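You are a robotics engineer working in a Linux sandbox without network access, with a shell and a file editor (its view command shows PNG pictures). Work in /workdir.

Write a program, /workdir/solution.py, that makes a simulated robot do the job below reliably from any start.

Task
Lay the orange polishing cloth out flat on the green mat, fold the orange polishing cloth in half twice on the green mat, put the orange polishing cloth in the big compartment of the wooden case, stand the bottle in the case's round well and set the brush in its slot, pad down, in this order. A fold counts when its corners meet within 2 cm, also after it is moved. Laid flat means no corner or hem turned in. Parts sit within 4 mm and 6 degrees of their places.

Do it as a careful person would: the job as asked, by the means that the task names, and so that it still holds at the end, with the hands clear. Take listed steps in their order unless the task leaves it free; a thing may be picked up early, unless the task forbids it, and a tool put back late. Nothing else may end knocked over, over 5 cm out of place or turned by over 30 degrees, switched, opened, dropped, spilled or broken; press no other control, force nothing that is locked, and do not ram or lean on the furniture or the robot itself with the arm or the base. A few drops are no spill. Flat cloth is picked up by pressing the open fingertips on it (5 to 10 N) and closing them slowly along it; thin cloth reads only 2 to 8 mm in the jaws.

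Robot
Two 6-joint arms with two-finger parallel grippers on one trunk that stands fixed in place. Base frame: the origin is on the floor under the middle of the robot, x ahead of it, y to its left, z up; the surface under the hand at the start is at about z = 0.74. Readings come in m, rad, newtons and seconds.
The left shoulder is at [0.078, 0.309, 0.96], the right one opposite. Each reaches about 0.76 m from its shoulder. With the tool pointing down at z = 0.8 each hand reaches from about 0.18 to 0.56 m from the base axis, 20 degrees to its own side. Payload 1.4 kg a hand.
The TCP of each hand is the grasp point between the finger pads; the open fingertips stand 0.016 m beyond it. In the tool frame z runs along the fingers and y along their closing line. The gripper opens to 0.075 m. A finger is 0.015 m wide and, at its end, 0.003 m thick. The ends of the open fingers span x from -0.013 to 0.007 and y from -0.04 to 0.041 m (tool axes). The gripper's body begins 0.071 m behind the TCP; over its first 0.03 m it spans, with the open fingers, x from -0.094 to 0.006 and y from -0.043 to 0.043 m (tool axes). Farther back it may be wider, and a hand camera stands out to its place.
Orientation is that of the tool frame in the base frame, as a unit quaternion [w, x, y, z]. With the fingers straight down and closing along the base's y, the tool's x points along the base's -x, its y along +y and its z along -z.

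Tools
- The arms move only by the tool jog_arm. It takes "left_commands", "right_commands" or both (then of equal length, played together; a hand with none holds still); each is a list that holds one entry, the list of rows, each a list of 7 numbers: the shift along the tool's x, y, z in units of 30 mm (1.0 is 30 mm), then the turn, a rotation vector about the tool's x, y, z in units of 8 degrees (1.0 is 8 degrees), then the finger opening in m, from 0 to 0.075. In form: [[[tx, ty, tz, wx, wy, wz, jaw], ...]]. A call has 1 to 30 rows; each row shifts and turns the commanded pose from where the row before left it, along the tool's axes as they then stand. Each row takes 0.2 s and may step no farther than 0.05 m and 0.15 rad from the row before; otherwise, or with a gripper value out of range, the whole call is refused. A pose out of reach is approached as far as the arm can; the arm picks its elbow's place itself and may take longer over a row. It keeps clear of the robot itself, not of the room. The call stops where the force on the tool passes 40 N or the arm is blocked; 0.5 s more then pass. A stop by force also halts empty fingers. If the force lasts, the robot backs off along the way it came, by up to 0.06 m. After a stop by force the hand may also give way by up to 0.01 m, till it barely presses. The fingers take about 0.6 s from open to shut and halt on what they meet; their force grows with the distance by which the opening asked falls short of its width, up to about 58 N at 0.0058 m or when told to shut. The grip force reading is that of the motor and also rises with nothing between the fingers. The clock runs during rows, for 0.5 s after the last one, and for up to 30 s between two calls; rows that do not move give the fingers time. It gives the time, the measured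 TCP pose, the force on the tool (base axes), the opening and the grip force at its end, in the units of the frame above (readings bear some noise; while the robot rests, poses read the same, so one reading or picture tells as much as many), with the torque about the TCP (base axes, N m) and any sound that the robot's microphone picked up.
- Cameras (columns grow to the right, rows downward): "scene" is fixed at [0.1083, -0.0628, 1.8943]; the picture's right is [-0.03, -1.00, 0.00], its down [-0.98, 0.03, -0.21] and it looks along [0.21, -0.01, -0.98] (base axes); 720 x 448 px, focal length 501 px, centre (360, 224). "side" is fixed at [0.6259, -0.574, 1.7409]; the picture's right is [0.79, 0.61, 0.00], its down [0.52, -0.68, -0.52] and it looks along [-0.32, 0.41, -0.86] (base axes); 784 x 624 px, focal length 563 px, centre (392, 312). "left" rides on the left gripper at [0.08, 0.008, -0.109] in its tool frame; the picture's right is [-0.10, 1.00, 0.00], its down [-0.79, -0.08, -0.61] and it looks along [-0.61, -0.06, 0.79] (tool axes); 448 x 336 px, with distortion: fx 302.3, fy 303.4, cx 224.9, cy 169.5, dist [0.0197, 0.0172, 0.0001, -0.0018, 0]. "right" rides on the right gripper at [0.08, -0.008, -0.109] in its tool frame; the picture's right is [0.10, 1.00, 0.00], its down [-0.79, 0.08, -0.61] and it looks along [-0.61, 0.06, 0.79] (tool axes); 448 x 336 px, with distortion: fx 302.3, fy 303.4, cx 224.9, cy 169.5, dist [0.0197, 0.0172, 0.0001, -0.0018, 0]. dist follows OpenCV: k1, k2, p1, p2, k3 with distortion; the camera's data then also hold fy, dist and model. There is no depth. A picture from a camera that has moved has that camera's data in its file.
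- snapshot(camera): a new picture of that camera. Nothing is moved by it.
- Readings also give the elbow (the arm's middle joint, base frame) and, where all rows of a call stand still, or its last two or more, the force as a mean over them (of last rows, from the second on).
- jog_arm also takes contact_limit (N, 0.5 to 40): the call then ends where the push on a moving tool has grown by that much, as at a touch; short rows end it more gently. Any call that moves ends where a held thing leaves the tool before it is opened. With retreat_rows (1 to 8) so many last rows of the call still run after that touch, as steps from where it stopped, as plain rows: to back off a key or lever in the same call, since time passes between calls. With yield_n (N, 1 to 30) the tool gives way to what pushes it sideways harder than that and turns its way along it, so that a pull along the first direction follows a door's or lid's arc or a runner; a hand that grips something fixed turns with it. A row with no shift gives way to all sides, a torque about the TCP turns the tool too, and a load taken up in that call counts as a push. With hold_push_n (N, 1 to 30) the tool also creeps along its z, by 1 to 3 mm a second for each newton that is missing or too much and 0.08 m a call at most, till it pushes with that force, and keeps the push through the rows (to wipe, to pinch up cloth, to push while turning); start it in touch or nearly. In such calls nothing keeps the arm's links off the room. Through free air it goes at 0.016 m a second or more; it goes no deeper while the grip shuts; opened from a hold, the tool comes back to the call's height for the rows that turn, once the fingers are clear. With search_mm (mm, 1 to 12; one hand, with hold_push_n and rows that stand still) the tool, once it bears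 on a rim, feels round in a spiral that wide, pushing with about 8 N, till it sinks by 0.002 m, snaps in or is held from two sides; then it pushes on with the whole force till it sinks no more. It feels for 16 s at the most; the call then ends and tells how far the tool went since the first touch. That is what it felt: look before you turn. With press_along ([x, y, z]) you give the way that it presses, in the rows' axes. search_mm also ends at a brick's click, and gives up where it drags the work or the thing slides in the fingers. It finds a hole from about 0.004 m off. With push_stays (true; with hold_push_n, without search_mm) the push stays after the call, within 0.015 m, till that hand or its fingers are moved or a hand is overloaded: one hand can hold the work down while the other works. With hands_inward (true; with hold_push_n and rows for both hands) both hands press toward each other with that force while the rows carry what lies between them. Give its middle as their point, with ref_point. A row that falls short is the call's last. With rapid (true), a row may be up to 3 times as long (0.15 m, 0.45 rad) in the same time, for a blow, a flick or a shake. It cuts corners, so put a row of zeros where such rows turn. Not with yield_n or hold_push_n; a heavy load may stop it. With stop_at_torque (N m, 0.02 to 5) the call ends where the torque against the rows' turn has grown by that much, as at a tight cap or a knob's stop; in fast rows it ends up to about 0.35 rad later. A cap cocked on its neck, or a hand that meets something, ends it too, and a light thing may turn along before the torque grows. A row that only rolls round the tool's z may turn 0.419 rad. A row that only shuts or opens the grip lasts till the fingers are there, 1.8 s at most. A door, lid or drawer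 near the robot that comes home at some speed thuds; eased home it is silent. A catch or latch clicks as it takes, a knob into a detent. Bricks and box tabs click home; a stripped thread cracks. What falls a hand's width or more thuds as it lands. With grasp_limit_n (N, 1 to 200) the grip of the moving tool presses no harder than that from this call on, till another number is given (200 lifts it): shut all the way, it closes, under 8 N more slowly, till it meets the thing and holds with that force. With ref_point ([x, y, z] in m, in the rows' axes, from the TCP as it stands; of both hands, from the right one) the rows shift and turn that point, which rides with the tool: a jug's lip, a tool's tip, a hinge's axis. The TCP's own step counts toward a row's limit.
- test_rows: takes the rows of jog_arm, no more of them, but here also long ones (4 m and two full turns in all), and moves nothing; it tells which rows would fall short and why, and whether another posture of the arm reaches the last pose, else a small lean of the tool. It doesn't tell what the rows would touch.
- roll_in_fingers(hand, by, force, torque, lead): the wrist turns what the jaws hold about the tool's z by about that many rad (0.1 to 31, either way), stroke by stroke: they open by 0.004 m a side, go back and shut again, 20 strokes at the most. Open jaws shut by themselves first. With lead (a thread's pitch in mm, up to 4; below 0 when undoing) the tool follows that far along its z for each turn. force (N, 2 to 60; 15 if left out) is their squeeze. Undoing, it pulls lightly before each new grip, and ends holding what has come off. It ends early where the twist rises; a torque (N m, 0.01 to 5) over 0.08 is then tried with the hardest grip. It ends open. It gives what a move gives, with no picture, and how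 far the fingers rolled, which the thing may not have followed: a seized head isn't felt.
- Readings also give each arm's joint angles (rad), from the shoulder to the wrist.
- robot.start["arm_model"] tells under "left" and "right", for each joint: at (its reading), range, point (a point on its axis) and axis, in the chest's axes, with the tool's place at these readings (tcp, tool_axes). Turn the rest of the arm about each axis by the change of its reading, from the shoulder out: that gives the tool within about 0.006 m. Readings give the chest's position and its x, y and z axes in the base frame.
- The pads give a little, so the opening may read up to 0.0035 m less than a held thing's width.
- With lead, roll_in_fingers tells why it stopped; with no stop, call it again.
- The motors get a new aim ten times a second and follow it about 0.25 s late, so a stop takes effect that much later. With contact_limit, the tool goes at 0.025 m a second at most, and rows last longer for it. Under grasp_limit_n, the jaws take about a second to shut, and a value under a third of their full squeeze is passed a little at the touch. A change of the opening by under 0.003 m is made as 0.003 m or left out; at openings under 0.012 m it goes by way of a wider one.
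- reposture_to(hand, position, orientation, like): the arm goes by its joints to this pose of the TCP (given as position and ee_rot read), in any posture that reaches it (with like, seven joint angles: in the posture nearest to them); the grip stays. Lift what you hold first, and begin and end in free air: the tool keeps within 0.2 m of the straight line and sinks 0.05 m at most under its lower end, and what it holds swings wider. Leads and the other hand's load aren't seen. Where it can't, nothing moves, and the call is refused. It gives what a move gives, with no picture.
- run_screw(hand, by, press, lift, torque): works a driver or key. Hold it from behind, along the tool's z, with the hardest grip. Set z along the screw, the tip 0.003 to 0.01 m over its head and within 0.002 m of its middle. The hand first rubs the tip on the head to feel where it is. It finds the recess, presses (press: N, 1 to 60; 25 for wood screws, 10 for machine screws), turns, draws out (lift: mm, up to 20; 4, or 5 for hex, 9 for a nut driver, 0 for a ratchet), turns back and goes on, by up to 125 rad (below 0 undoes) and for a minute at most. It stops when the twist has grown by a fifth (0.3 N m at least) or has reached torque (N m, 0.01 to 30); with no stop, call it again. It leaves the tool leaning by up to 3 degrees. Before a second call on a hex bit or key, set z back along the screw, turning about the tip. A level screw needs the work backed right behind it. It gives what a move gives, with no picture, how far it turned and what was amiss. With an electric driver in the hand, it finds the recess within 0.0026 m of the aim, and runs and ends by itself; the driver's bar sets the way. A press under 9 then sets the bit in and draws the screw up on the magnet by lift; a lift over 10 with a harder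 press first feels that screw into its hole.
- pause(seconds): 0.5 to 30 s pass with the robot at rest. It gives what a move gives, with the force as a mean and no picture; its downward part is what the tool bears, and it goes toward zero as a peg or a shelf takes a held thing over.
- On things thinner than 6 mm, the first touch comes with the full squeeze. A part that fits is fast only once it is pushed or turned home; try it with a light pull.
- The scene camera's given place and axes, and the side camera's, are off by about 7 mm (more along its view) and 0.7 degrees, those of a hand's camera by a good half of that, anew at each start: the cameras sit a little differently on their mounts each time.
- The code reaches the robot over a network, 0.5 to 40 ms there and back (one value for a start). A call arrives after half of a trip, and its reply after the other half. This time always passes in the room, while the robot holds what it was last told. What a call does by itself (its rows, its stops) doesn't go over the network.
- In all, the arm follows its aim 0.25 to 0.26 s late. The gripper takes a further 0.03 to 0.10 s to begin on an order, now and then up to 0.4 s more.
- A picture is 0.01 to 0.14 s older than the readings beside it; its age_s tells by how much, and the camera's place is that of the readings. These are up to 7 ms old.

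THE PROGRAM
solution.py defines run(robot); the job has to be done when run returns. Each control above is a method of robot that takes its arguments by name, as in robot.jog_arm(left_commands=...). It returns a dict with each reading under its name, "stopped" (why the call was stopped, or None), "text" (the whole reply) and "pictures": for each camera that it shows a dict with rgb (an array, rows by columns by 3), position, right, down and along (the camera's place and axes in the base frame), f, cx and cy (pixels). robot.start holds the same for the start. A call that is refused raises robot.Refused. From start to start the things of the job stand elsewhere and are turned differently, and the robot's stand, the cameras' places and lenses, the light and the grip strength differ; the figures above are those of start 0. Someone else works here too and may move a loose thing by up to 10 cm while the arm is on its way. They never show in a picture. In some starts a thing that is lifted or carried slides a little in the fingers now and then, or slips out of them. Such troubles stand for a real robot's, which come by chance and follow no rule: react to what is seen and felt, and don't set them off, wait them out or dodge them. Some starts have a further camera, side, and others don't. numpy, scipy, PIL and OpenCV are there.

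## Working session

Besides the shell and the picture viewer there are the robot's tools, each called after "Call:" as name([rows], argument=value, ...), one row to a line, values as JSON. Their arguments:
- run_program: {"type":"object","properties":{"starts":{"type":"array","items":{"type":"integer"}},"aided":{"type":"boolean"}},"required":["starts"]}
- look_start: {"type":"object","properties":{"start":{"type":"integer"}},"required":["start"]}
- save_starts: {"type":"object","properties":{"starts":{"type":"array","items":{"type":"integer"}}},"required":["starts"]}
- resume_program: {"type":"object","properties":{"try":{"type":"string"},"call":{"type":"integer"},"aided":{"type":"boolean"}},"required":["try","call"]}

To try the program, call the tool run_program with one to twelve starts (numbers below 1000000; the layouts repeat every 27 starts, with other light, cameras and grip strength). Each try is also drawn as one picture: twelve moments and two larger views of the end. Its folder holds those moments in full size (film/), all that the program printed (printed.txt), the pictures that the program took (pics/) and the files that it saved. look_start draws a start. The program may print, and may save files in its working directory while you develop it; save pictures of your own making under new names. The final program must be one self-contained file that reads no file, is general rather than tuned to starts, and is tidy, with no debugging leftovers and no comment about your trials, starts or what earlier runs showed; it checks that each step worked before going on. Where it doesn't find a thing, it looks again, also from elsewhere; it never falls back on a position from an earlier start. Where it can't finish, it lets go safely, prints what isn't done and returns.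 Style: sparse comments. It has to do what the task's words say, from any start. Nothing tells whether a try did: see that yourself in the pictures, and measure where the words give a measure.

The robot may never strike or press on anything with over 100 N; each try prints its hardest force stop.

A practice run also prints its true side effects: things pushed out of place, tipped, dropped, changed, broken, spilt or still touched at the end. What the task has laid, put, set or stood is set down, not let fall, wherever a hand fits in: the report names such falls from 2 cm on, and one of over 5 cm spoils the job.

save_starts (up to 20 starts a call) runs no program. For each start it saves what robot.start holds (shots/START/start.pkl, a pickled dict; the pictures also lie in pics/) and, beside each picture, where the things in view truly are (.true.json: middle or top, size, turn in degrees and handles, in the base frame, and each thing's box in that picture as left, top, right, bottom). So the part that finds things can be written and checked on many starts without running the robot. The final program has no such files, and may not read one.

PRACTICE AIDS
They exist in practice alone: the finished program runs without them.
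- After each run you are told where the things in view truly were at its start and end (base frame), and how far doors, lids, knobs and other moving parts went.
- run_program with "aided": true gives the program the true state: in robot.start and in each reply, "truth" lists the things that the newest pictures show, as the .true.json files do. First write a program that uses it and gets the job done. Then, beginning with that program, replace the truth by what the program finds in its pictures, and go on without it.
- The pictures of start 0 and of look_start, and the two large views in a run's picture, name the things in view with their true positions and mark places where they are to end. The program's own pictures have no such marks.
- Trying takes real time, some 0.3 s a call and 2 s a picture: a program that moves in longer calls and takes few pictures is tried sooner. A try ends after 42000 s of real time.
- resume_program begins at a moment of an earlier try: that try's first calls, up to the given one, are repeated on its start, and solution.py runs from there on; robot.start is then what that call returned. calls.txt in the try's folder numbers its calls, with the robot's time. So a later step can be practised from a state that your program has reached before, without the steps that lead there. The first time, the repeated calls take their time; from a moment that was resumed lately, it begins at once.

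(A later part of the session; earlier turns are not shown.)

```bash
cd /workdir && ls && wc -l src/* tools/* && cat src/a_core.py
```

```text
pics
runs
shots
solution.py
src
start0
tools
view
   588 src/a_core.py
   167 src/b_hands.py
   122 src/c_see.py
   246 src/d_spread.py
    83 src/dev.py
   167 src/e_fold.py
    47 src/exp1.py
    36 src/exp10.py
    16 src/exp11.py
    21 src/exp12.py
    22 src/exp13.py
     4 src/exp14.py
    15 src/exp15.py
    21 src/exp16.py
    29 src/exp17.py
    18 src/exp18.py
     5 src/exp19.py
    19 src/exp2.py
    19 src/exp20.py
    30 src/exp21.py
    27 src/exp22.py
    21 src/exp23.py
    21 src/exp24.py
    40 src/exp25.py
    46 src/exp26.py
    60 src/exp3.py
    37 src/exp4.py
    25 src/exp5.py
    36 src/exp6.py
    28 src/exp7.py
     5 src/exp8.py
    50 src/exp9.py
    49 src/exp_cal.py
   191 src/f_things.py
   237 src/g_stow.py
    31 src/k.py
    45 src/kin0.py
    54 src/x_util.py
    12 tools/build.py
    93 tools/calfit.py
    33 tools/calfit2.py
    75 tools/calfit3.py
    21 tools/calfit4.py
    25 tools/caseortho.py
    24 tools/cl.py
    11 tools/coarse.py
    30 tools/col.py
    31 tools/colfit.py
    18 tools/crop.py
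    34 tools/drawshape.py
    16 tools/fittest.py
    14 tools/kp.py
    11 tools/off.py
    18 tools/ortho.py
    20 tools/over.py
    16 tools/overview.py
    24 tools/poses.py
    15 tools/raw.py
    16 tools/seq.py
    40 tools/shapefit.py
    21 tools/side.py
     9 tools/t1.py
    31 tools/t2.py
    18 tools/t3.py
    18 tools/t4.py
    12 tools/t5.py
    16 tools/tile.py
    12 tools/tips.py
    27 tools/tips2.py
  3439 total
"""Spread, fold and pack the polishing cloth, then stow the bottle and the brush."""
import re
from itertools import chain, product

import cv2
import numpy as np
from scipy import ndimage as ndi
from scipy.spatial import ConvexHull
from scipy.spatial.transform import Rotation

TABLE = 0.74
MAT_HALF = np.array([0.15, 0.18])
OPEN = 0.075
TIP = 0.016
UP = np.array([0.0, 0.0, 1.0])
DOWN = np.diag([-1.0, 1.0, -1.0])


class Failed(Exception):
    pass


class Slipped(Failed):
    pass


# ---------------------------------------------------------------- geometry

def rot(v):
    return cv2.Rodrigues(np.array(v, float))[0]


def rotvec(R):
    return Rotation.from_matrix(R).as_rotvec()


def norm(v):
    return float(np.linalg.norm(v))


def unit(v):
    v = np.asarray(v, float)
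    return v / (np.linalg.norm(v, axis=-1, keepdims=True) + 1e-12)


def heading(v):
    return float(np.arctan2(v[1], v[0]))


def way(angle):
    return np.array([np.cos(angle), np.sin(angle)])


def wrap(angle, period=2 * np.pi):
    return (angle + period / 2) % period - period / 2


def at(xy, height=0.0):
    return np.array([xy[0], xy[1], TABLE + height])


def tool(yaw, tilt=0.0, lean=0.0):
    """Fingers down, closing across `yaw`; tilt swings them towards `yaw`, lean to its left."""
    return rot([0, 0, yaw]) @ rot([lean, 0, 0]) @ rot([0, -tilt, 0]) @ DOWN


def blend(a, b, t):
    return a[0] + (b[0] - a[0]) * t, a[1] @ rot(rotvec(a[1].T @ b[1]) * t)


class View:
    """A picture with the pose of its camera."""

    def __init__(self, pic):
        self.rgb = np.asarray(pic["rgb"])
        self.pos = np.array(pic["position"], float)
        axes = np.array([pic["right"], pic["down"], pic["along"]], float).T
        self.R = Rotation.from_matrix(axes).as_matrix()
        self.K = np.array([[pic["f"], 0, pic["cx"] - 0.5],
                           [0, pic.get("fy", pic["f"]), pic["cy"] - 0.5], [0, 0, 1]], float)
        self.dist = np.array(pic.get("dist", np.zeros(5)), float)
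        self.hidden = np.zeros(self.rgb.shape[:2], np.uint8)

    def hide(self, points):
        hull = cv2.convexHull(np.round(self.project(points)).astype(np.int32))
        cv2.fillConvexPoly(self.hidden, hull, 1)
        cv2.polylines(self.hidden, [hull], True, 1, 4)

    def tones(self, pixels):
        tones = chroma(self.rgb, 0.6 * pixels) * np.float32([2, 1.5, 1])
        return np.where(self.hidden[..., None], np.nan, tones)

    def rays(self, uv):
        uv = np.asarray(uv, float).reshape(-1, 1, 2)
        flat = cv2.undistortPoints(uv, self.K, self.dist).reshape(-1, 2)
        return unit(np.c_[flat, np.ones(len(flat))])

    def hit(self, uv, height=0.0):
        d = self.rays(uv) @ self.R.T
        return self.pos + d * ((TABLE + height - self.pos[2]) / np.minimum(d[:, 2], -1e-3))[:, None]

    def project(self, points):
        c = (np.asarray(points, float) - self.pos) @ self.R
        z = np.maximum(c[..., 2], 1e-3)
        x, y = np.clip(c[..., 0] / z, -3, 3), np.clip(c[..., 1] / z, -3, 3)
        k1, k2, p1, p2, k3 = self.dist
        r2 = np.minimum(x * x + y * y, 1.5)
        gain = 1 + r2 * (k1 + r2 * (k2 + r2 * k3))
        u = x * gain + 2 * p1 * x * y + p2 * (r2 + 2 * x * x)
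        v = y * gain + p1 * (r2 + 2 * y * y) + 2 * p2 * x * y
        uv = np.stack([u * self.K[0, 0] + self.K[0, 2], v * self.K[1, 1] + self.K[1, 2]], -1)
        uv[c[..., 2] < 1e-3] = -1e4
        return uv

    def sample(self, image, points, fill=0.0):
        """Values of `image` where these 3-D points (a 2-D array of them) appear."""
        uv = self.project(points).astype(np.float32)
        return cv2.remap(image.astype(np.float32), uv[..., 0], uv[..., 1], cv2.INTER_LINEAR,
                         borderValue=(fill,) * 4)


class Grid:
    """A square raster on the table: rows run along x, columns along y."""

    def __init__(self, centre, half, step):
        self.step = step
        self.origin = np.array(centre[:2], float) - half
        n = int(round(2 * half / step)) + 1
        self.xy = self.origin + np.stack(np.mgrid[:n, :n], -1) * step

    def points(self, height=0.0):
        return np.dstack([self.xy, np.full(self.xy.shape[:2], TABLE + height)])

    def cell(self, xy):
        return (np.asarray(xy, float)[..., :2] - self.origin) / self.step

    def value(self, image, xy):
        c = self.cell(xy)
        flat = ndi.map_coordinates(image.astype(np.float32), c.reshape(-1, 2).T, order=1)
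        return flat.reshape(c.shape[:-1])


# ---------------------------------------------------------------- arms

REST = np.array([0, 0, np.pi / 2, np.pi / 2, np.pi / 2, 0])
LOW = np.array([-2.58, -1.53, 0.50, -1.535, 0.035, -2.059])
HIGH = np.array([2.58, 2.05, 3.05, 1.535, 3.106, 2.059])
WRIST = np.array([-0.044, 0, -0.1663])
FINGERTIPS = np.array([[0.0056, -0.0396, TIP], [0.0056, 0.0396, TIP]])
FINGER = [np.array([(x, y, z) for z, low, high, thick in part for x in (low, high) for y in (0, thick)]) for part in (
    ((TIP, -0.013, 0.007, 0.004), (-0.005, -0.02, 0.008, 0.008)),
    ((-0.005, -0.02, 0.008, 0.008), (-0.07, -0.04, 0.02, 0.03)))]
SAG = np.radians([0, 0.033, 0.06, 0.22, 0.2, 0])
STIFFNESS = np.array([80, 80, 80, 10, 10, 10])
PLAY = np.radians([0, 0, 0, 0.08, 0.14, 0])
# base shift and tilt, six joint zeros, camera shift and turn
PRIOR = np.array([0.014, 0.012, 0.003, 0.004, 0.014, 0.012, 0.008, 0.01, 0.035, 0.025, 0.06,
                  0.006, 0.004, 0.007, 0.007, 0.005, 0.005])


class Arm:
    """Kinematics of one arm, as read from the motors and as calibrated against the mat."""

    def __init__(self, side, start):
        self.side = side
        self.sign = s = 1 if side == "left" else -1
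        self.base = np.array([0.06, 0.3 * s])
        self.pivots = np.array([[0.06, 0, 0.9191], [0.08, 0, 0.96], [0.08, 0, 1.224], [0.325, 0, 1.284],
                                [0.3645, 0, 1.21], [0.325, 0, 1.1747]]) + [0, 0.3 * s, 0]
        self.axes = np.array([[0, 0, -s], [0, 1, 0], [0, 1, 0], [0, 1, 0], [s, 0, 0], [0, 0, s]], float)
        self.rest_tcp = np.array([0.281, 0.3 * s, 1.0437])
        self.lens = np.array([0.0802, 0.0078, -0.1102] if s > 0 else [0.0792, -0.0067, -0.1089])
        self.lens_axes = rot(np.radians([-28.45, -31.36, 91.71] if s > 0 else [-30.55, -27.72, 81.04]))
        self.error = np.zeros(len(PRIOR))
        self.jaw = OPEN
        self.holding = 0.0
        self.body = 0.0
        self.read(start)
        self.command = self.reading

    def read(self, reply):
        w, x, y, z = reply[self.side + "_ee_rot"]
        self.reading = (np.array(reply[self.side + "_position"], float),
                        Rotation.from_quat([x, y, z, w]).as_matrix())
        self.q = np.array(reply[self.side + "_joint angles"], float)[[0, 1, 3, 4, 5, 6]]
        self.width = reply[self.side + "_grip_width"]
        self.grip = reply[self.side + "_grasp_force"]
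        self.force = np.array(reply.get(self.side + "_mean force", reply[self.side + "_wrist_force"]), float)

    def chain(self, q, R=np.eye(3), t=np.zeros(3)):
        pivots, axes = np.zeros((6, 3)), np.zeros((6, 3))
        for i, (o, a) in enumerate(zip(self.pivots, self.axes)):
            pivots[i], axes[i] = R @ o + t, R @ a
            turn = rot(a * (q[i] - REST[i]))
            R, t = R @ turn, t + R @ (o - turn @ o)
        return (R @ self.rest_tcp + t, R @ DOWN), pivots, axes

    def joints(self, pose):
        """Joint angles for a pose, and how far (rad) they stay inside their ranges."""
        p, R = pose
        w = p + R @ WRIST - [*self.base, 0.96]
        yaw = np.arctan2(w[1], w[0])
        M = rot([0, 0, -yaw]) @ R @ DOWN
        pitch, swing = np.arctan2(M[0, 2], M[2, 2]), np.arcsin(np.clip(-M[1, 2], -1, 1))
        roll = np.arctan2(M[1, 0], M[1, 1])
        r, z = np.hypot(w[0], w[1]) - 0.02 + 0.074 * np.sin(pitch), w[2] + 0.074 * np.cos(pitch)
        upper, fore = 0.264, np.hypot(0.245, 0.06)
        c = (r * r + z * z - upper ** 2 - fore ** 2) / (2 * upper * fore)
        bend = np.arccos(np.clip(c, -1, 1))
        shoulder = np.arctan2(r, z) - np.arctan2(fore * np.sin(bend), upper + fore * np.cos(bend))
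        elbow = bend - np.arctan2(0.245, 0.06)
        s = self.sign
        q = np.array([-s * yaw, shoulder, elbow, pitch - shoulder - elbow, s * swing, s * roll]) + REST
        return q, min(((q - LOW) * [1, 1, 0.4, 1, 1, 1]).min(), (HIGH - q).min()) - 10 * max(c - 1, 0)

    def true_chain(self, q):
        (p, R), o, a = self.chain(q)
        wrist = p + R @ WRIST
        masses = np.array([1.2, 1.0, 0.45, 0.4, 0.35, 0.75])
        centres = np.array([(o[1] + o[2]) / 2, (o[2] + o[3]) / 2, o[3], (o[3] + wrist) / 2, wrist,
                            p + R @ [-0.035, 0, -0.09]])
        load = np.zeros(6)
        for i, first in ((1, 0), (2, 1), (3, 3), (4, 4)):
            arm = masses[first:] @ (centres[first:] - o[i])
            load[i] = 9.81 * (a[i, 1] * arm[0] - a[i, 0] * arm[1])
        e = self.error
        tilt = rot([e[3], e[4], 0])
        q = q + e[5:11] + SAG * load + PLAY * np.tanh(load / 0.1)
        return self.chain(q, tilt, e[:3] + self.pivots[0] - tilt @ self.pivots[0])

    def true(self, pose):
        """Where the tool really is when the motors read `pose`."""
        q = self.joints(pose)[0]
        (p0, R0), (p1, R1) = self.chain(q)[0], self.true_chain(q)[0]
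        return p1 + pose[0] - p0, R1 @ rot(rotvec(R0.T @ pose[1]))

    def nominal(self, pose):
        guess = pose
        for _ in range(3):
            p, R = self.true(guess)
            guess = guess[0] + pose[0] - p, rot(rotvec(pose[1] @ R.T @ guess[1]))
        return guess

    def margin(self, pose):
        rough = self.joints(pose)[1]
        return self.joints(self.nominal(pose))[1] if -0.3 < rough < 0.35 else rough

    @property
    def pose(self):
        return self.true(self.reading)

    @property
    def aim(self):
        return self.true(self.command)

    def pressing(self, pose, newtons, point=(0, 0, TIP)):
        """The command under which this point of the tool at `pose` bears straight down with this force."""
        q = self.joints(self.nominal(pose))[0]
        (p, R), o, a = self.chain(q)
        return self.chain(q - newtons * np.cross(a, p + R @ point - o)[:, 2] / STIFFNESS)[0]

    def bearing(self, xy):
        return heading(np.asarray(xy)[:2] - self.base)

    def camera(self, pose):
        e = self.error
        return pose[0] + pose[1] @ (self.lens + e[11:14]), pose[1] @ self.lens_axes @ rot(e[14:])

    def place(self, view):
        """Gives a hand picture the true pose of its camera."""
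        if not hasattr(view, "reading"):
            R = view.R @ self.lens_axes.T
            view.reading = (view.pos - R @ self.lens, R)
        view.tool = self.true(view.reading)
        view.pos, view.R = self.camera(view.tool)
        return view

    def calibrate(self, views, mat):
        edges = [(v, v.rays(uv)) for v in views for uv in [mat_edge(v)] if len(uv) > 10]
        tips = find_fingertips(views)
        if len(edges) < 4:
            return False
        loose = np.linalg.inv(np.diag(np.repeat([0.0004, 0.0012], 3) ** 2))
        for k in range(12):
            H, g = np.diag(1 / PRIOR ** 2), -self.error / PRIOR ** 2
            misses = []
            for view, rays in edges:
                self.place(view)
                r, J = mat.misfit(view.pos, view.R, rays)
                misses.append(np.abs(r))
                _, o, a = self.true_chain(self.joints(view.reading)[0])
                o, a = np.vstack([o[0], o[0], o]), np.vstack([np.eye(3)[:2], a])
                T = np.zeros((6, len(PRIOR)))
                T[:3, :3], T[:3, 3:11], T[3:, 3:11] = np.eye(3), np.cross(a, view.pos - o).T, a.T
                T[:3, 11:14], T[3:, 14:] = view.tool[1], view.R
                Jw = J / (1.44 * (1 + (r / max(1.0, 30 * 0.5 ** k)) ** 2))[:, None]
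                keep = T.T @ loose @ np.linalg.inv(loose + J.T @ Jw)
                H += keep @ J.T @ Jw @ T
                g -= keep @ Jw.T @ r
            for tip, ray in zip(FINGERTIPS, tips):
                axes = self.lens_axes @ rot(self.error[14:])
                c = axes.T @ (tip - self.lens - self.error[11:14])
                P = np.array([[1, 0, -c[0] / c[2]], [0, 1, -c[1] / c[2]]]) / c[2] / 0.0018
                J = np.zeros((2, len(PRIOR)))
                J[:, 11:14], J[:, 14:] = -P @ axes.T, P @ np.cross(np.eye(3), c)
                r = (c[:2] / c[2] - ray[:2] / ray[2]) / 0.0018
                w = 1 / (1 + (norm(r) / max(4.0, 100 * 0.5 ** k)) ** 2)
                H += w * J.T @ J
                g -= w * J.T @ r
            self.error = self.error + np.linalg.solve(H, g)
        for view in views:
            self.place(view)
        self.fit = np.median(np.concatenate(misses))
        return self.fit < 0.8


def find_fingertips(views):
    light = np.median([v.rgb.astype(np.float32).sum(2) for v in views], 0)
    found = []
    for left in (90, 250):
        patch = light[85:190, left:left + 110]
        dark = cv2.resize(patch, None, fx=4, fy=4) < np.percentile(patch, [3, 60]).mean()
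        v, u = np.nonzero(largest(dark))
        top = v < v.min() + 6
        found.append([(u[top].mean() + 0.5) / 4 - 0.5 + left, v.min() / 4 + 84.5])
    return views[0].rays(found)


def largest(mask):
    labels, count = ndi.label(mask)
    return labels == np.argmax(np.bincount(labels[mask])) if count else mask


# ---------------------------------------------------------------- the mat

def greenness(rgb, blur=0.8):
    im = cv2.GaussianBlur(rgb.astype(np.float32), (0, 0), blur)
    light = im.sum(2) + 10
    green = (im[..., 1] - im[..., 0]) / light
    return green, light, (green > 0.03) & (im[..., 1] > im[..., 2]) & (light > 120)


def chroma(rgb, blur=0.7):
    """Redness, yellowness and brightness, all as logarithms."""
    log = np.log(cv2.GaussianBlur(rgb.astype(np.float32), (0, 0), blur) + 4)
    return np.dstack([log[..., 0] - log[..., 1], log[..., 1] - log[..., 2], log[..., 0]])


def mat_edge(view):
    """Sub-pixel points where the mat meets the bare table."""
    green, light, mask = greenness(view.rgb)
    mask = cv2.morphologyEx(mask.astype(np.uint8), cv2.MORPH_OPEN, np.ones((3, 3), np.uint8))
    steps = np.arange(-5, 5.01, 0.5)
    found = [np.zeros((0, 2))]
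    for c in cv2.findContours(mask, cv2.RETR_EXTERNAL, cv2.CHAIN_APPROX_NONE)[0]:
        if cv2.contourArea(c) < 300:
            continue
        c = c[:, 0].astype(float)
        t = unit(np.roll(c, -4, 0) - np.roll(c, 4, 0))
        out = np.c_[-t[:, 1], t[:, 0]]
        P = c[:, None] + out[:, None] * steps[:, None]
        G, L = (ndi.map_coordinates(a, [P[..., 1], P[..., 0]], order=1) for a in (green, light))
        good = (G[:, 0] > 0.05) & (G[:, -1] < -0.04) & (G[:, -1] > -0.19) & (L.min(1) > 0.65 * L[:, 0])
        D = G * L
        f = (D - D[:, -1:]) / (D[:, :1] - D[:, -1:] + 1e-6)
        i, n = np.maximum(np.argmax(f < 0.5, 1), 1), np.arange(len(c))
        k = steps[i - 1] + 0.5 * (f[n, i - 1] - 0.5) / (f[n, i - 1] - f[n, i] + 1e-6)
        found.append((c + out * k[:, None])[good][::3])
    return np.vstack(found)


class Mat:
    """The mat is the common reference of all cameras and both arms."""

    def __init__(self, centre, yaw):
        self.centre, self.yaw = np.array(centre, float), yaw
        self.R = rot([0, 0, yaw])

    def point(self, x, y):
        return self.centre + self.R[:2, :2] @ [x, y]

    def local(self, xy):
        return (np.asarray(xy)[..., :2] - self.centre) @ self.R[:2, :2]

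    def misfit(self, pos, R, rays):
        """Miss of each ray from the nearest edge, in pixels, and its slope by a twist of the camera."""
        d = rays @ R.T
        P = pos + d * ((TABLE - pos[2]) / np.minimum(d[:, 2], -1e-3))[:, None]
        local = self.local(P)
        over = np.abs(local) - MAT_HALF
        axis, n = np.argmax(over, 1), np.arange(len(P))
        out, along = self.R.T[axis] * np.sign(local[n, axis])[:, None], self.R.T[1 - axis]
        m = np.cross(P - out * over[n, axis][:, None] - pos, along)
        far = np.linalg.norm(m, axis=1, keepdims=True)
        scale = 302 * np.sign((m * out).sum(1))[:, None]
        return (m * d * scale / far).sum(1), np.c_[np.cross(d, along), np.cross(d, m)] * scale / far

    def table_colour(self, views):
        grid = Grid(self.centre, 0.3, 0.004)
        over = (np.abs(self.local(grid.xy)) - MAT_HALF).max(-1)
        ring = (over > 0.015) & (over < 0.08) & (self.local(grid.xy)[..., 0] > -0.1)
        seen = np.vstack([v.sample(chroma(v.rgb), grid.points(), np.nan)[ring] for v in views])
        seen = seen[np.isfinite(seen[:, 0])]
        return np.median(seen[(seen[:, 0] > 0.08) & (seen[:, 0] < 0.42) & (seen[:, 2] > 4.3)], 0)

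    def align(self, view):
        """Corrects the pose of a fixed camera."""
        rays = view.rays(mat_edge(view))
        if len(rays) < 30:
            return
        pos, R, x = view.pos, view.R, np.zeros(6)
        sigma = np.repeat([0.012, 0.012], 3)
        for k in range(10):
            r, J = self.misfit(pos + x[:3], rot(x[3:]) @ R, rays)
            Jw = J / (0.3 * (1 + (r / max(0.4, 10 * 0.5 ** k)) ** 2))[:, None]
            x -= np.linalg.solve(J.T @ Jw + np.diag(1 / sigma ** 2), Jw.T @ r + x / sigma ** 2)
        view.pos, view.R = pos + x[:3], rot(x[3:]) @ R


def find_mat(views):
    fits = []
    for view in views:
        grid = Grid([0.5, 0.0], 0.6, 0.004)
        seen = largest(ndi.binary_opening(view.sample(greenness(view.rgb)[2], grid.points()) > 0.5))
        if seen.sum() * grid.step ** 2 < 0.5 * 4 * MAT_HALF.prod():
            continue
        centre, size, angle = cv2.minAreaRect(grid.xy[seen].astype(np.float32))
        if np.abs(np.sort(size) - 2 * MAT_HALF).max() < 0.025:
            yaw = np.radians(angle) + (np.pi / 2 if size[0] > size[1] else 0)
            fits.append([*centre, wrap(yaw, np.pi)])
    if fits:
        x, y, yaw = np.mean(fits, 0)
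        return Mat([x, y], yaw)
    return None


# ---------------------------------------------------------------- motion

class Rig:
    """Both arms and all cameras, in the frame that the mat defines."""

    def __init__(self, robot):
        self.robot = robot
        self.left, self.right = self.arms = [Arm(side, robot.start) for side in ("left", "right")]
        self.fixed = {name: None for name in ("scene", "side") if name in robot.start["pictures"]}
        self.mat = self.case = None
        self.wood = {}
        self.obstacles = []

    def other(self, arm):
        return self.left if arm is self.right else self.right

    def send(self, plan, **options):
        """Plays lists of (nominal pose, jaw); returns whether all of it was carried out."""
        steps = [{arm: own[min(i, len(own) - 1)] for arm, own in plan.items()}
                 for i in range(max(len(own) for own in plan.values()))]
        resumed = 0
        while steps:
            rows, reached = {arm: [] for arm in plan}, []
            done = 0
            while done < len(steps) and len(reached) < 30:
                parts = 1
                for arm, ((p, R), _) in steps[done].items():
                    p0, R0 = arm.command
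                    parts = max(parts, np.ceil(max(norm(p - p0) / 0.048, norm(rotvec(R0.T @ R)) / 0.145)))
                for arm, (pose, arm.jaw) in steps[done].items():
                    (p0, R0), (p, R) = arm.command, blend(arm.command, pose, 1 / parts)
                    row = np.r_[R0.T @ (p - p0) / 0.03, np.degrees(rotvec(R0.T @ R)) / 8]
                    rows[arm].append([*np.where(np.abs(row) < 1e-6, 0, row).tolist(), float(arm.jaw)])
                    arm.command = p, R
                reached.append(done)
                done += parts == 1
            reply = self.robot.jog_arm(**{arm.side + "_commands": [rows[arm]] for arm in plan}, **options)
            self.text = reply["text"]  # DEV
            short = bool(reply["stopped"]) or "out of reach" in reply["text"]
            for arm in self.arms:
                arm.read(reply)
                if arm in plan and short:
                    arm.command = arm.reading
            for arm in self.arms:
                if arm.holding and arm.width < arm.holding:
                    arm.holding = 0.0
                    raise Slipped("the %s hand lost its hold" % arm.side)
            if short:
                row = re.search(r"row (\d+)", str(reply["stopped"]))
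                resumed += 1
                if "left the tool" not in str(reply["stopped"]) or resumed > 3:
                    return False
                done = reached[min(int(row.group(1)) if row else 1, len(reached)) - 1]
            steps = steps[done:]
        return True

    def move(self, goals, speed=0.2, jaw=None, rest=0, **options):
        """Takes each arm through its list of true poses, all in step, on straight lines."""
        goals = {arm: [poses] if isinstance(poses, tuple) else poses for arm, poses in goals.items()}
        plan = {arm: [] for arm in goals}
        last = {arm: arm.aim for arm in goals}
        for i in range(max(len(poses) for poses in goals.values())):
            ends = {arm: poses[min(i, len(poses) - 1)] for arm, poses in goals.items()}
            count = max(max(norm(ends[a][0] - last[a][0]) / (0.2 * min(speed, 0.21)),
                            norm(rotvec(last[a][1].T @ ends[a][1])) / min(0.125, speed)) for a in goals)
            count = max(1, int(np.ceil(count)))
            for arm in goals:
                width = arm.jaw if jaw is None else jaw
                plan[arm] += [(arm.nominal(blend(last[arm], ends[arm], (k + 1) / count)), width)
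                              for k in range(count)]
            last = ends
        for steps in plan.values():
            steps += steps[-1:] * rest
        return self.send(plan, **options)

    def swing(self, goals, jaw=None, rest=1):
        """Like move, but through free air by the joints, so that no pose on the way is out of reach."""
        spans = {arm: (arm.joints(arm.command)[0], arm.joints(arm.nominal(pose))[0]) for arm, pose in goals.items()}
        count = 1
        for arm, (q0, q1) in spans.items():
            poses = [arm.chain(q0 + (q1 - q0) * t)[0] for t in np.linspace(0, 1, 9)]
            for (p0, R0), (p1, R1) in zip(poses, poses[1:]):
                count = max(count, int(np.ceil(8 * max(norm(p1 - p0) / 0.045, norm(rotvec(R0.T @ R1)) / 0.14))))
        plan = {}
        for arm, (q0, q1) in spans.items():
            q1 = np.clip(q1, LOW + 0.02, HIGH - 0.02)
            plan[arm] = [(arm.chain(q0 + (q1 - q0) * min(k + 1, count) / count)[0], arm.jaw if jaw is None else jaw)
                         for k in range(count + rest)]
        return self.send(plan)

    def grip(self, arms, jaw, rows=1, **options):
        return self.send({arm: [(arm.command, arm.jaw + (jaw - arm.jaw) * (k + 1) / rows) for k in range(rows)]
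                          for arm in arms}, **options)

    def look(self, camera):
        name = camera.side if isinstance(camera, Arm) else camera
        view = View(self.robot.snapshot(camera=name)["pictures"][name])
        view.wood = self.wood.get(name)
        if isinstance(camera, Arm):
            camera.place(view)
            view.hidden[262:, 70:] = 1
            for side, part in product((1, -1), FINGER):
                view.hide(view.tool[0] + ((part + [0, camera.width / 2, 0]) * [1, side, 1]) @ view.tool[1].T)
        elif self.fixed[name] is not None:
            view.pos, view.R = self.fixed[name]
        return view

    def overview(self):
        return [self.look(name) for name in self.fixed]

    def home(self, arm):
        return np.array([0.27, 0.42 * arm.sign, 0.98]), tool(0.45 * arm.sign, 0.1)

    def park(self, *arms):
        self.swing({arm: self.home(arm) for arm in arms or self.arms})

    def survey_poses(self, arm, count):
        """Well spread poses from which the hand camera sees the edges of the mat."""
        options = []
        for yaw, tilt, lean, far in product(np.linspace(-1.2, 1.2, 9), np.linspace(-0.4, 0.5, 6),
                                            (-0.35, 0, 0.35), (0.33, 0.40, 0.47)):
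            R = tool(arm.bearing(self.mat.centre) + yaw, tilt, lean)
            sight = R @ unit([-0.4, 0, 0.9])
            p = at(self.mat.centre) - far * sight - R @ arm.lens
            q, margin = arm.joints((p, R))
            if margin > 0.1 and sight[2] < -0.6 and p[2] > 0.9 and p[0] > 0.24 and p[1] * arm.sign > -0.14:
                options.append((q * [2, 1.5, 1.5, 1, 1.5, 0.7], (p, R)))
        chosen = [min(options, key=lambda o: o[0][5])]
        while len(chosen) < count:
            chosen.append(max(options, key=lambda o: min(norm(o[0] - c[0]) for c in chosen)))
        return [pose for _, pose in sorted(chosen, key=lambda o: o[0][5])]

    def calibrate(self):
        self.park()
        views = self.overview()
        self.mat = find_mat(views)
        for name, view in zip(self.fixed, views):
            self.mat.align(view)
            self.fixed[name] = view.pos, view.R
            self.wood[name] = self.mat.table_colour([view])
        for arm in self.arms:
            views = []
            for count in (8, 13):
                for pose in self.survey_poses(arm, count):
                    self.swing({arm: pose})
                    views.append(self.look(arm))
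                if arm.calibrate(views, self.mat):
                    break
            else:
                raise Failed("the %s hand's camera does not agree with the mat" % arm.side)
            self.wood[arm.side] = self.mat.table_colour(views)
            self.park(arm)
```

```bash
cd /workdir && cat src/b_hands.py src/c_see.py
```

```text
# ---------------------------------------------------------------- fingertips on the table

POINT = np.array([0.005, 0, TIP])
HULL = np.array([[0.115, 0.03, -0.085], [0.115, -0.03, -0.085], [-0.094, 0.043, -0.071],
                 [-0.094, -0.043, -0.071], [0.006, 0.043, -0.071], [0.006, -0.043, -0.071]])
BALLS = np.array([[-0.01, 0, -0.035, 0.028], [-0.045, 0, -0.1, 0.055], [-0.045, 0, -0.165, 0.067],
                  [-0.05, 0, -0.23, 0.065], [0.085, 0, -0.11, 0.035]])
ROLL = 1.8
GAP = 0.046


def tipped(xy, height, R):
    """The pose that puts the fingertips at this place."""
    return at(xy, height) - R @ POINT, R


def tip(arm):
    p, R = arm.pose
    return p + R @ POINT - at([0, 0])


def facing(R):
    """The yaw of an orientation, whatever its lean."""
    axis = np.cross(R[:, 2], -UP)
    upright = rot(unit(axis) * np.arctan2(norm(axis), -R[2, 2])) @ R
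    return heading(-upright[:, 0])


def clear(rig, pose):
    """Whether the gripper's body and camera keep off the table, the things on it and the trunk."""
    p, R = pose
    hull = p + HULL @ R.T - at([0, 0])
    floor = np.zeros(len(hull))
    for centre, half, top in rig.obstacles:
        floor = np.where((np.abs(hull[:, :2] - centre) < half + 0.02).all(1), np.maximum(floor, top), floor)
    wrist = p + R @ WRIST
    return (hull[:, 2] - floor).min() > 0.008 and (wrist[0] > 0.22 or wrist[2] > 1.03)


def apart(poses):
    """The gap between the two hands."""
    sets = []
    for arm, (p, R) in poses.items():
        pivots = arm.chain(arm.joints((p, R))[0])[1]
        sets.append((np.vstack([p + BALLS[:, :3] @ R.T, pivots[3], (pivots[2] + pivots[3]) / 2]),
                     np.r_[BALLS[:, 3], 0.053, 0.045]))
    (a, ra), (b, rb) = sets
    return (np.linalg.norm(a[:, None] - b, axis=2) - ra[:, None] - rb).min()


def rollable(arm, xy, yaw):
    return arm.bearing(xy) + np.clip(wrap(yaw - arm.bearing(xy)), -ROLL, ROLL)


def reach(rig, arm, xy, height, yaw, least=0.0):
    """Fingertips at this place, leaning outward by `least` or as much more as is needed."""
    out = arm.bearing(xy)
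    axis = np.array([np.sin(out), -np.cos(out), 0])
    upright, best = tool(rollable(arm, xy, yaw)), None
    for tilt in np.r_[np.arange(least, 1.45, 0.04), np.arange(least - 0.04, -0.6, -0.04)]:
        pose = tipped(xy, height, rot(tilt * axis) @ upright)
        margin = arm.margin(pose) if clear(rig, pose) else -9
        if margin > 0.12:
            return pose
        if best is None or margin > best[0]:
            best = margin, pose
    return best[1]


def carry(rig, paths, speed=0.2, least=0.3, **options):
    """Takes fingertips through waypoints (x, y, height, yaw)."""
    last = {arm: np.r_[arm.aim[0] + arm.aim[1] @ POINT - at([0, 0]), facing(arm.aim[1])] for arm in paths}
    tilt = {arm: np.arccos(min(1, -arm.aim[1][2, 2])) for arm in paths}
    goals = {arm: [] for arm in paths}
    for i in range(max(len(path) for path in paths.values())):
        ends = {arm: np.array(path[min(i, len(path) - 1)], float) for arm, path in paths.items()}
        for arm in paths:
            for w in (last[arm], ends[arm]):
                w[3] = rollable(arm, w, w[3])
        count = max(max(norm(ends[a][:3] - last[a][:3]) / (0.2 * speed), abs(ends[a][3] - last[a][3]) / 0.11)
                    for a in paths)
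        count = max(1, int(np.ceil(count)))
        for arm, k in product(paths, range(count)):
            w = last[arm] + (ends[arm] - last[arm]) * (k + 1) / count
            tilt[arm] += np.clip(least - tilt[arm], -0.07, 0.07)
            goals[arm].append(reach(rig, arm, w[:2], w[2], w[3], tilt[arm]))
        last = ends
    return rig.move(goals, speed=0.21, **options)


def pinch_tool(rig, arm, xy, ridge, slack=0.7, least=0.0, beside=None):
    """An orientation that sets both fingertips down, about `ridge` running between them, or None."""
    out, other = arm.bearing(xy), rig.other(arm)
    options = product((0, np.pi), np.linspace(-slack, slack, 2 * int(slack / 0.1) + 1), np.arange(least, 0.66, 0.05))
    options = sorted(options, key=lambda o: 2 * abs(o[1]) + 1.2 * o[2] + 0.3 * abs(wrap(ridge + o[0] + o[1] - out)))
    for margin, (flip, turn, tilt) in product((0.1, 0.04), options):
        yaw = ridge + flip + turn
        if abs(wrap(yaw - out)) < ROLL:
            R = tool(yaw, tilt * np.sign(np.cos(yaw - out)))
            low = tipped(xy, 0, R)
            if (arm.margin(low) > margin and arm.margin(tipped(xy, 0.03, R)) > margin - 0.02 and clear(rig, low)
                    and apart({arm: low, other: beside or other.aim}) > 0.015):
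                return R
    return None


def hover(rig, places, gap, height=0.07):
    """Holds each hand over its place so that its camera has the place in sight."""
    poses = {}
    for arm, (xy, R) in places.items():
        sight = R @ unit([-0.36, 0, 1])
        p = at(xy) - R @ arm.lens
        poses[arm] = p + sight * (TABLE + height - (p + R @ POINT)[2]) / sight[2], R
        if arm.margin(poses[arm]) < 0.02 or not clear(rig, poses[arm]):
            poses[arm] = reach(rig, arm, xy, height, facing(R), np.arccos(min(1, -R[2, 2])))
    return rig.swing(poses, jaw=gap)


def pinch(rig, places, gap=GAP, push=6.0, floor=0.0, rows=4):
    """Each arm presses its open fingertips on the cloth at its (xy, orientation) and shuts them."""
    down = {arm: [tipped(xy, floor + h, R) for h in (0.03, 0.008)] for arm, (xy, R) in places.items()}
    if not rig.move(down, speed=0.12, jaw=gap):
        return False
    rig.send({arm: [(arm.pressing(tipped(xy, floor, R), f), gap) for f in np.linspace(0, push, 4)]
              for arm, (xy, R) in places.items()})
    rig.grip(list(places), 0, rows)
    rig.move({arm: tipped(xy, floor + 0.015, R) for arm, (xy, R) in places.items()}, speed=0.1)
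    for arm in places:
        arm.holding = 0.0007 if arm.width > 0.0007 else 0.0
    return all(arm.holding for arm in places)


def let_go(rig, arms, gap=0.025):
    for arm in arms:
        arm.holding = 0.0
    rig.grip(arms, gap)
    carry(rig, {arm: [[*tip(arm)[:2], max(tip(arm)[2], 0.09), facing(arm.aim[1])]] for arm in arms}, speed=0.15)


def iron(rig, places, gap=GAP + 0.004, shift=(0, 0), push=2.5):
    """Undoes a pinch: the fingertips bear lightly on the cloth and spread it as they open."""
    rig.move({arm: tipped(xy, 0.006, R) for arm, (xy, R) in places.items()}, speed=0.1)
    for arm in places:
        arm.holding = 0.0
    rig.send({arm: [(arm.pressing(tipped(xy + t * np.array(shift), 0, R), push), t * gap)
                    for t in (0, 0, 0.25, 0.5, 0.75, 1, 1)] for arm, (xy, R) in places.items()})
    rig.move({arm: [tipped(xy + shift, h, R) for h in (0.01, 0.04)] for arm, (xy, R) in places.items()}, speed=0.12)


def stroke(rig, strokes):
    """Each arm sets its shut fingertips on the cloth and drags it along its (from, to, force)."""
    tools = {}
    for arm, (start, end, _) in strokes.items():
        far = max(start, end, key=lambda xy: norm(xy - arm.base))
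        yaw = arm.bearing(far) - 1.5 * arm.sign * (norm(far - arm.base) > 0.57)
        tools[arm] = reach(rig, arm, far, 0.01, yaw, 0.3)[1]
    rig.swing({arm: reach(rig, arm, strokes[arm][0], 0.06, facing(R), np.arccos(-R[2, 2]))
               for arm, R in tools.items()}, jaw=0)
    rig.move({arm: [tipped(strokes[arm][0], h, R) for h in (0.03, 0.006)] for arm, R in tools.items()}, speed=0.12)
    count = 1 + int(max(norm(end - start) for start, end, _ in strokes.values()) / 0.01)
    shares = np.r_[0, 0, np.arange(1, count + 1) / count, 1]
    rig.send({arm: [(arm.pressing(tipped(start + (end - start) * t, 0, tools[arm]), push), 0) for t in shares]
              for arm, (start, end, push) in strokes.items()})
    rig.move({arm: [tipped(strokes[arm][1], h, R) for h in (0.01, 0.03)] for arm, R in tools.items()}, speed=0.12)
    rig.park()


# ---------------------------------------------------------------- seeing the cloth

SIDE = 0.25


def grow(mask, size):
    return cv2.dilate(mask.astype(np.uint8), np.ones((size, size), np.uint8)) > 0


def cloth_pixels(view):
    """Masks of the cloth and of the bare table or mat; everything else hides the table."""
    red, yellow, light = np.moveaxis(chroma(view.rgb) - view.wood, -1, 0)
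    cloth = (red > 0.09 + 0.3 * np.maximum(yellow, 0)) & (light > -1.2)
    mat = red < -0.42
    border = grow(cloth, 5) & grow(mat, 5)
    cloth |= border & (red > -0.1) & (yellow > -0.25) & ~grow(~cloth & ~border & (np.abs(red) < 0.1), 3)
    bare = (mat | border | (np.abs(red - 0.3 * yellow) < 0.1) & (yellow > -0.17)) & ~cloth
    return cloth & (view.hidden == 0), bare & (view.hidden == 0)


class Corner:
    """A bend of the outline, with straight lines fitted to both its sides."""

    def __init__(self, shape, index):
        ring, step = shape.ring, shape.spacing
        self.index = index
        self.sides, self.lengths, lines, rough, known = [], [], [], [], []
        for sense in (1, -1):
            run = (index + sense * np.arange(int(0.27 / step))) % len(ring)
            near = slice(int(0.007 / step), int(0.034 / step))
            mean, along = fit_line(ring[run[near]])
            lines.append((mean, along))
            rough.append(np.std(cross(along, ring[run[near]] - mean)))
            known.append(shape.sure[run[:near.stop]].mean())
            length = 0.034
            while length < 0.26 and shape.sure[run[int(length / step)]]:
                points = ring[run[near.start:int((length + 0.008) / step)]]
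                mean, along = fit_line(points)
                if np.abs(cross(along, points - mean)).max() > 0.002 + 0.015 * length:
                    break
                length += 0.008
            self.sides.append(lines[-1][1])
            self.lengths.append(length)
        (p, u), (q, v) = lines
        self.angle = np.arccos(np.clip(u @ v, -1, 1))
        self.xy = p + u * cross(q - p, v) / cross(u, v) if abs(cross(u, v)) > 0.3 else ring[index]
        self.inward = unit(u + v)
        self.blunt = np.linalg.norm(ring - self.xy, axis=1).min()
        self.rough, self.known = max(rough), min(known)
        self.cost = ((self.angle - np.pi / 2) / 0.17) ** 2 + (self.blunt / (0.001 + shape.grain)) ** 2
        self.cost += (self.rough / 0.0007) ** 2 + 10 * (1 - self.known) + sum(0.03 / n for n in self.lengths)


def cross(a, b):
    return a[..., 0] * b[..., 1] - a[..., 1] * b[..., 0]


def fit_line(points):
    mean = points.mean(0)
    along = np.linalg.svd(points - mean, full_matrices=False)[2][0]
    return mean, along * np.sign(along @ (points[-1] - points[0]) + 1e-12)


class Shape:
    """The cloth's outline on the table, as these views show it."""

    def __init__(self, views, grid, hidden=(), height=0.001):
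        self.grid, points = grid, grid.points(height)
        seen, free = [], []
        for view in views:
            cloth, bare = cloth_pixels(view)
            seen.append(view.sample(cv2.GaussianBlur(cloth.astype(np.float32), (0, 0), 0.6), points))
            free.append(view.sample(cv2.GaussianBlur(bare.astype(np.float32), (0, 0), 0.6), points))
        self.grain = min(norm(v.pos - points[len(points) // 2, len(points) // 2]) / v.K[0, 0] for v in views)
        self.bare = np.max(free, 0) > 0.5
        mask = (np.max(seen, 0) > 0.5) & ~self.bare
        for centre, half, _ in hidden:
            mask &= (np.abs(grid.xy - centre) > half).any(-1)
        self.mask = ndi.binary_fill_holes(largest(ndi.binary_opening(mask, iterations=1)))
        self.area = self.mask.sum() * grid.step ** 2
        self.corners = []
        if self.area < 0.001:
            return
        self.centre = grid.xy[self.mask].mean(0)
        ring = cv2.findContours(self.mask.astype(np.uint8), cv2.RETR_EXTERNAL, cv2.CHAIN_APPROX_NONE)[0][0][:, 0, ::-1]
        ring = ndi.gaussian_filter1d(grid.origin + ring * grid.step, 1.0, axis=0, mode="wrap")
        run = np.r_[0, np.cumsum(np.linalg.norm(np.roll(ring, -1, 0) - ring, axis=1))]
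        self.spacing = 0.001
        even = np.arange(0, run[-1], self.spacing)
        ring = np.stack([np.interp(even, run, np.r_[c, c[0]]) for c in ring.T], 1)
        self.ring = ring = ring if cross(ring, np.roll(ring, -1, 0)).sum() > 0 else ring[::-1]
        along = unit(np.roll(ring, -8, 0) - np.roll(ring, 8, 0))
        self.inward = np.c_[-along[:, 1], along[:, 0]]
        self.sure = grid.value(self.bare, ring - self.inward * (0.002 + 1.5 * self.grain)) > 0.5
        ahead, behind = unit(np.roll(ring, -18, 0) - ring), unit(ring - np.roll(ring, 18, 0))
        bend = np.arctan2(cross(behind, ahead), (behind * ahead).sum(1))
        peaks = np.nonzero((bend > 0.6) & (bend == ndi.maximum_filter1d(bend, 25, mode="wrap")))[0]
        self.corners = sorted((Corner(self, i) for i in peaks), key=lambda c: c.cost)

    def box(self):
        """The four outermost points, by their signs along x and y, and how far the outline strays from their sides."""
        yaw = wrap(np.radians(cv2.minAreaRect(self.ring.astype(np.float32))[2]), np.pi / 2)
        keys = (1, 1), (-1, 1), (-1, -1), (1, -1)
        points = np.array([self.ring[np.argmax(self.ring @ way(yaw + heading(key)))] for key in keys])
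        outside = cross(self.ring[:, None] - points, unit(np.roll(points, -1, 0) - points)).max(1)
        return dict(zip(keys, points)), np.abs(outside).max()

    def misfit(self, size):
        """The pose of the rectangle of this size that fits best, and the outline's greatest distance from it."""
        centre, half = self.centre, np.array(size) / 2
        yaw = wrap(np.radians(cv2.minAreaRect(self.ring.astype(np.float32))[2]), np.pi / 2)
        for _ in range(4):
            axes = rot([0, 0, yaw])[:2, :2]
            local = (self.ring - centre) @ axes
            over = np.abs(local) - half
            out = axes.T[np.argmax(over, 1)] * np.sign(local[np.arange(len(local)), np.argmax(over, 1)])[:, None]
            step = np.linalg.lstsq(np.c_[out, cross(self.ring - centre, out)], over.max(1), rcond=None)[0]
            centre, yaw = centre + step[:2], yaw + step[2]
        blunt = [np.linalg.norm(local - half * key, axis=1).min() - self.grain for key in product((-1, 1), repeat=2)]
        return centre, yaw, max(np.abs(over.max(1)).max(), *blunt)
```

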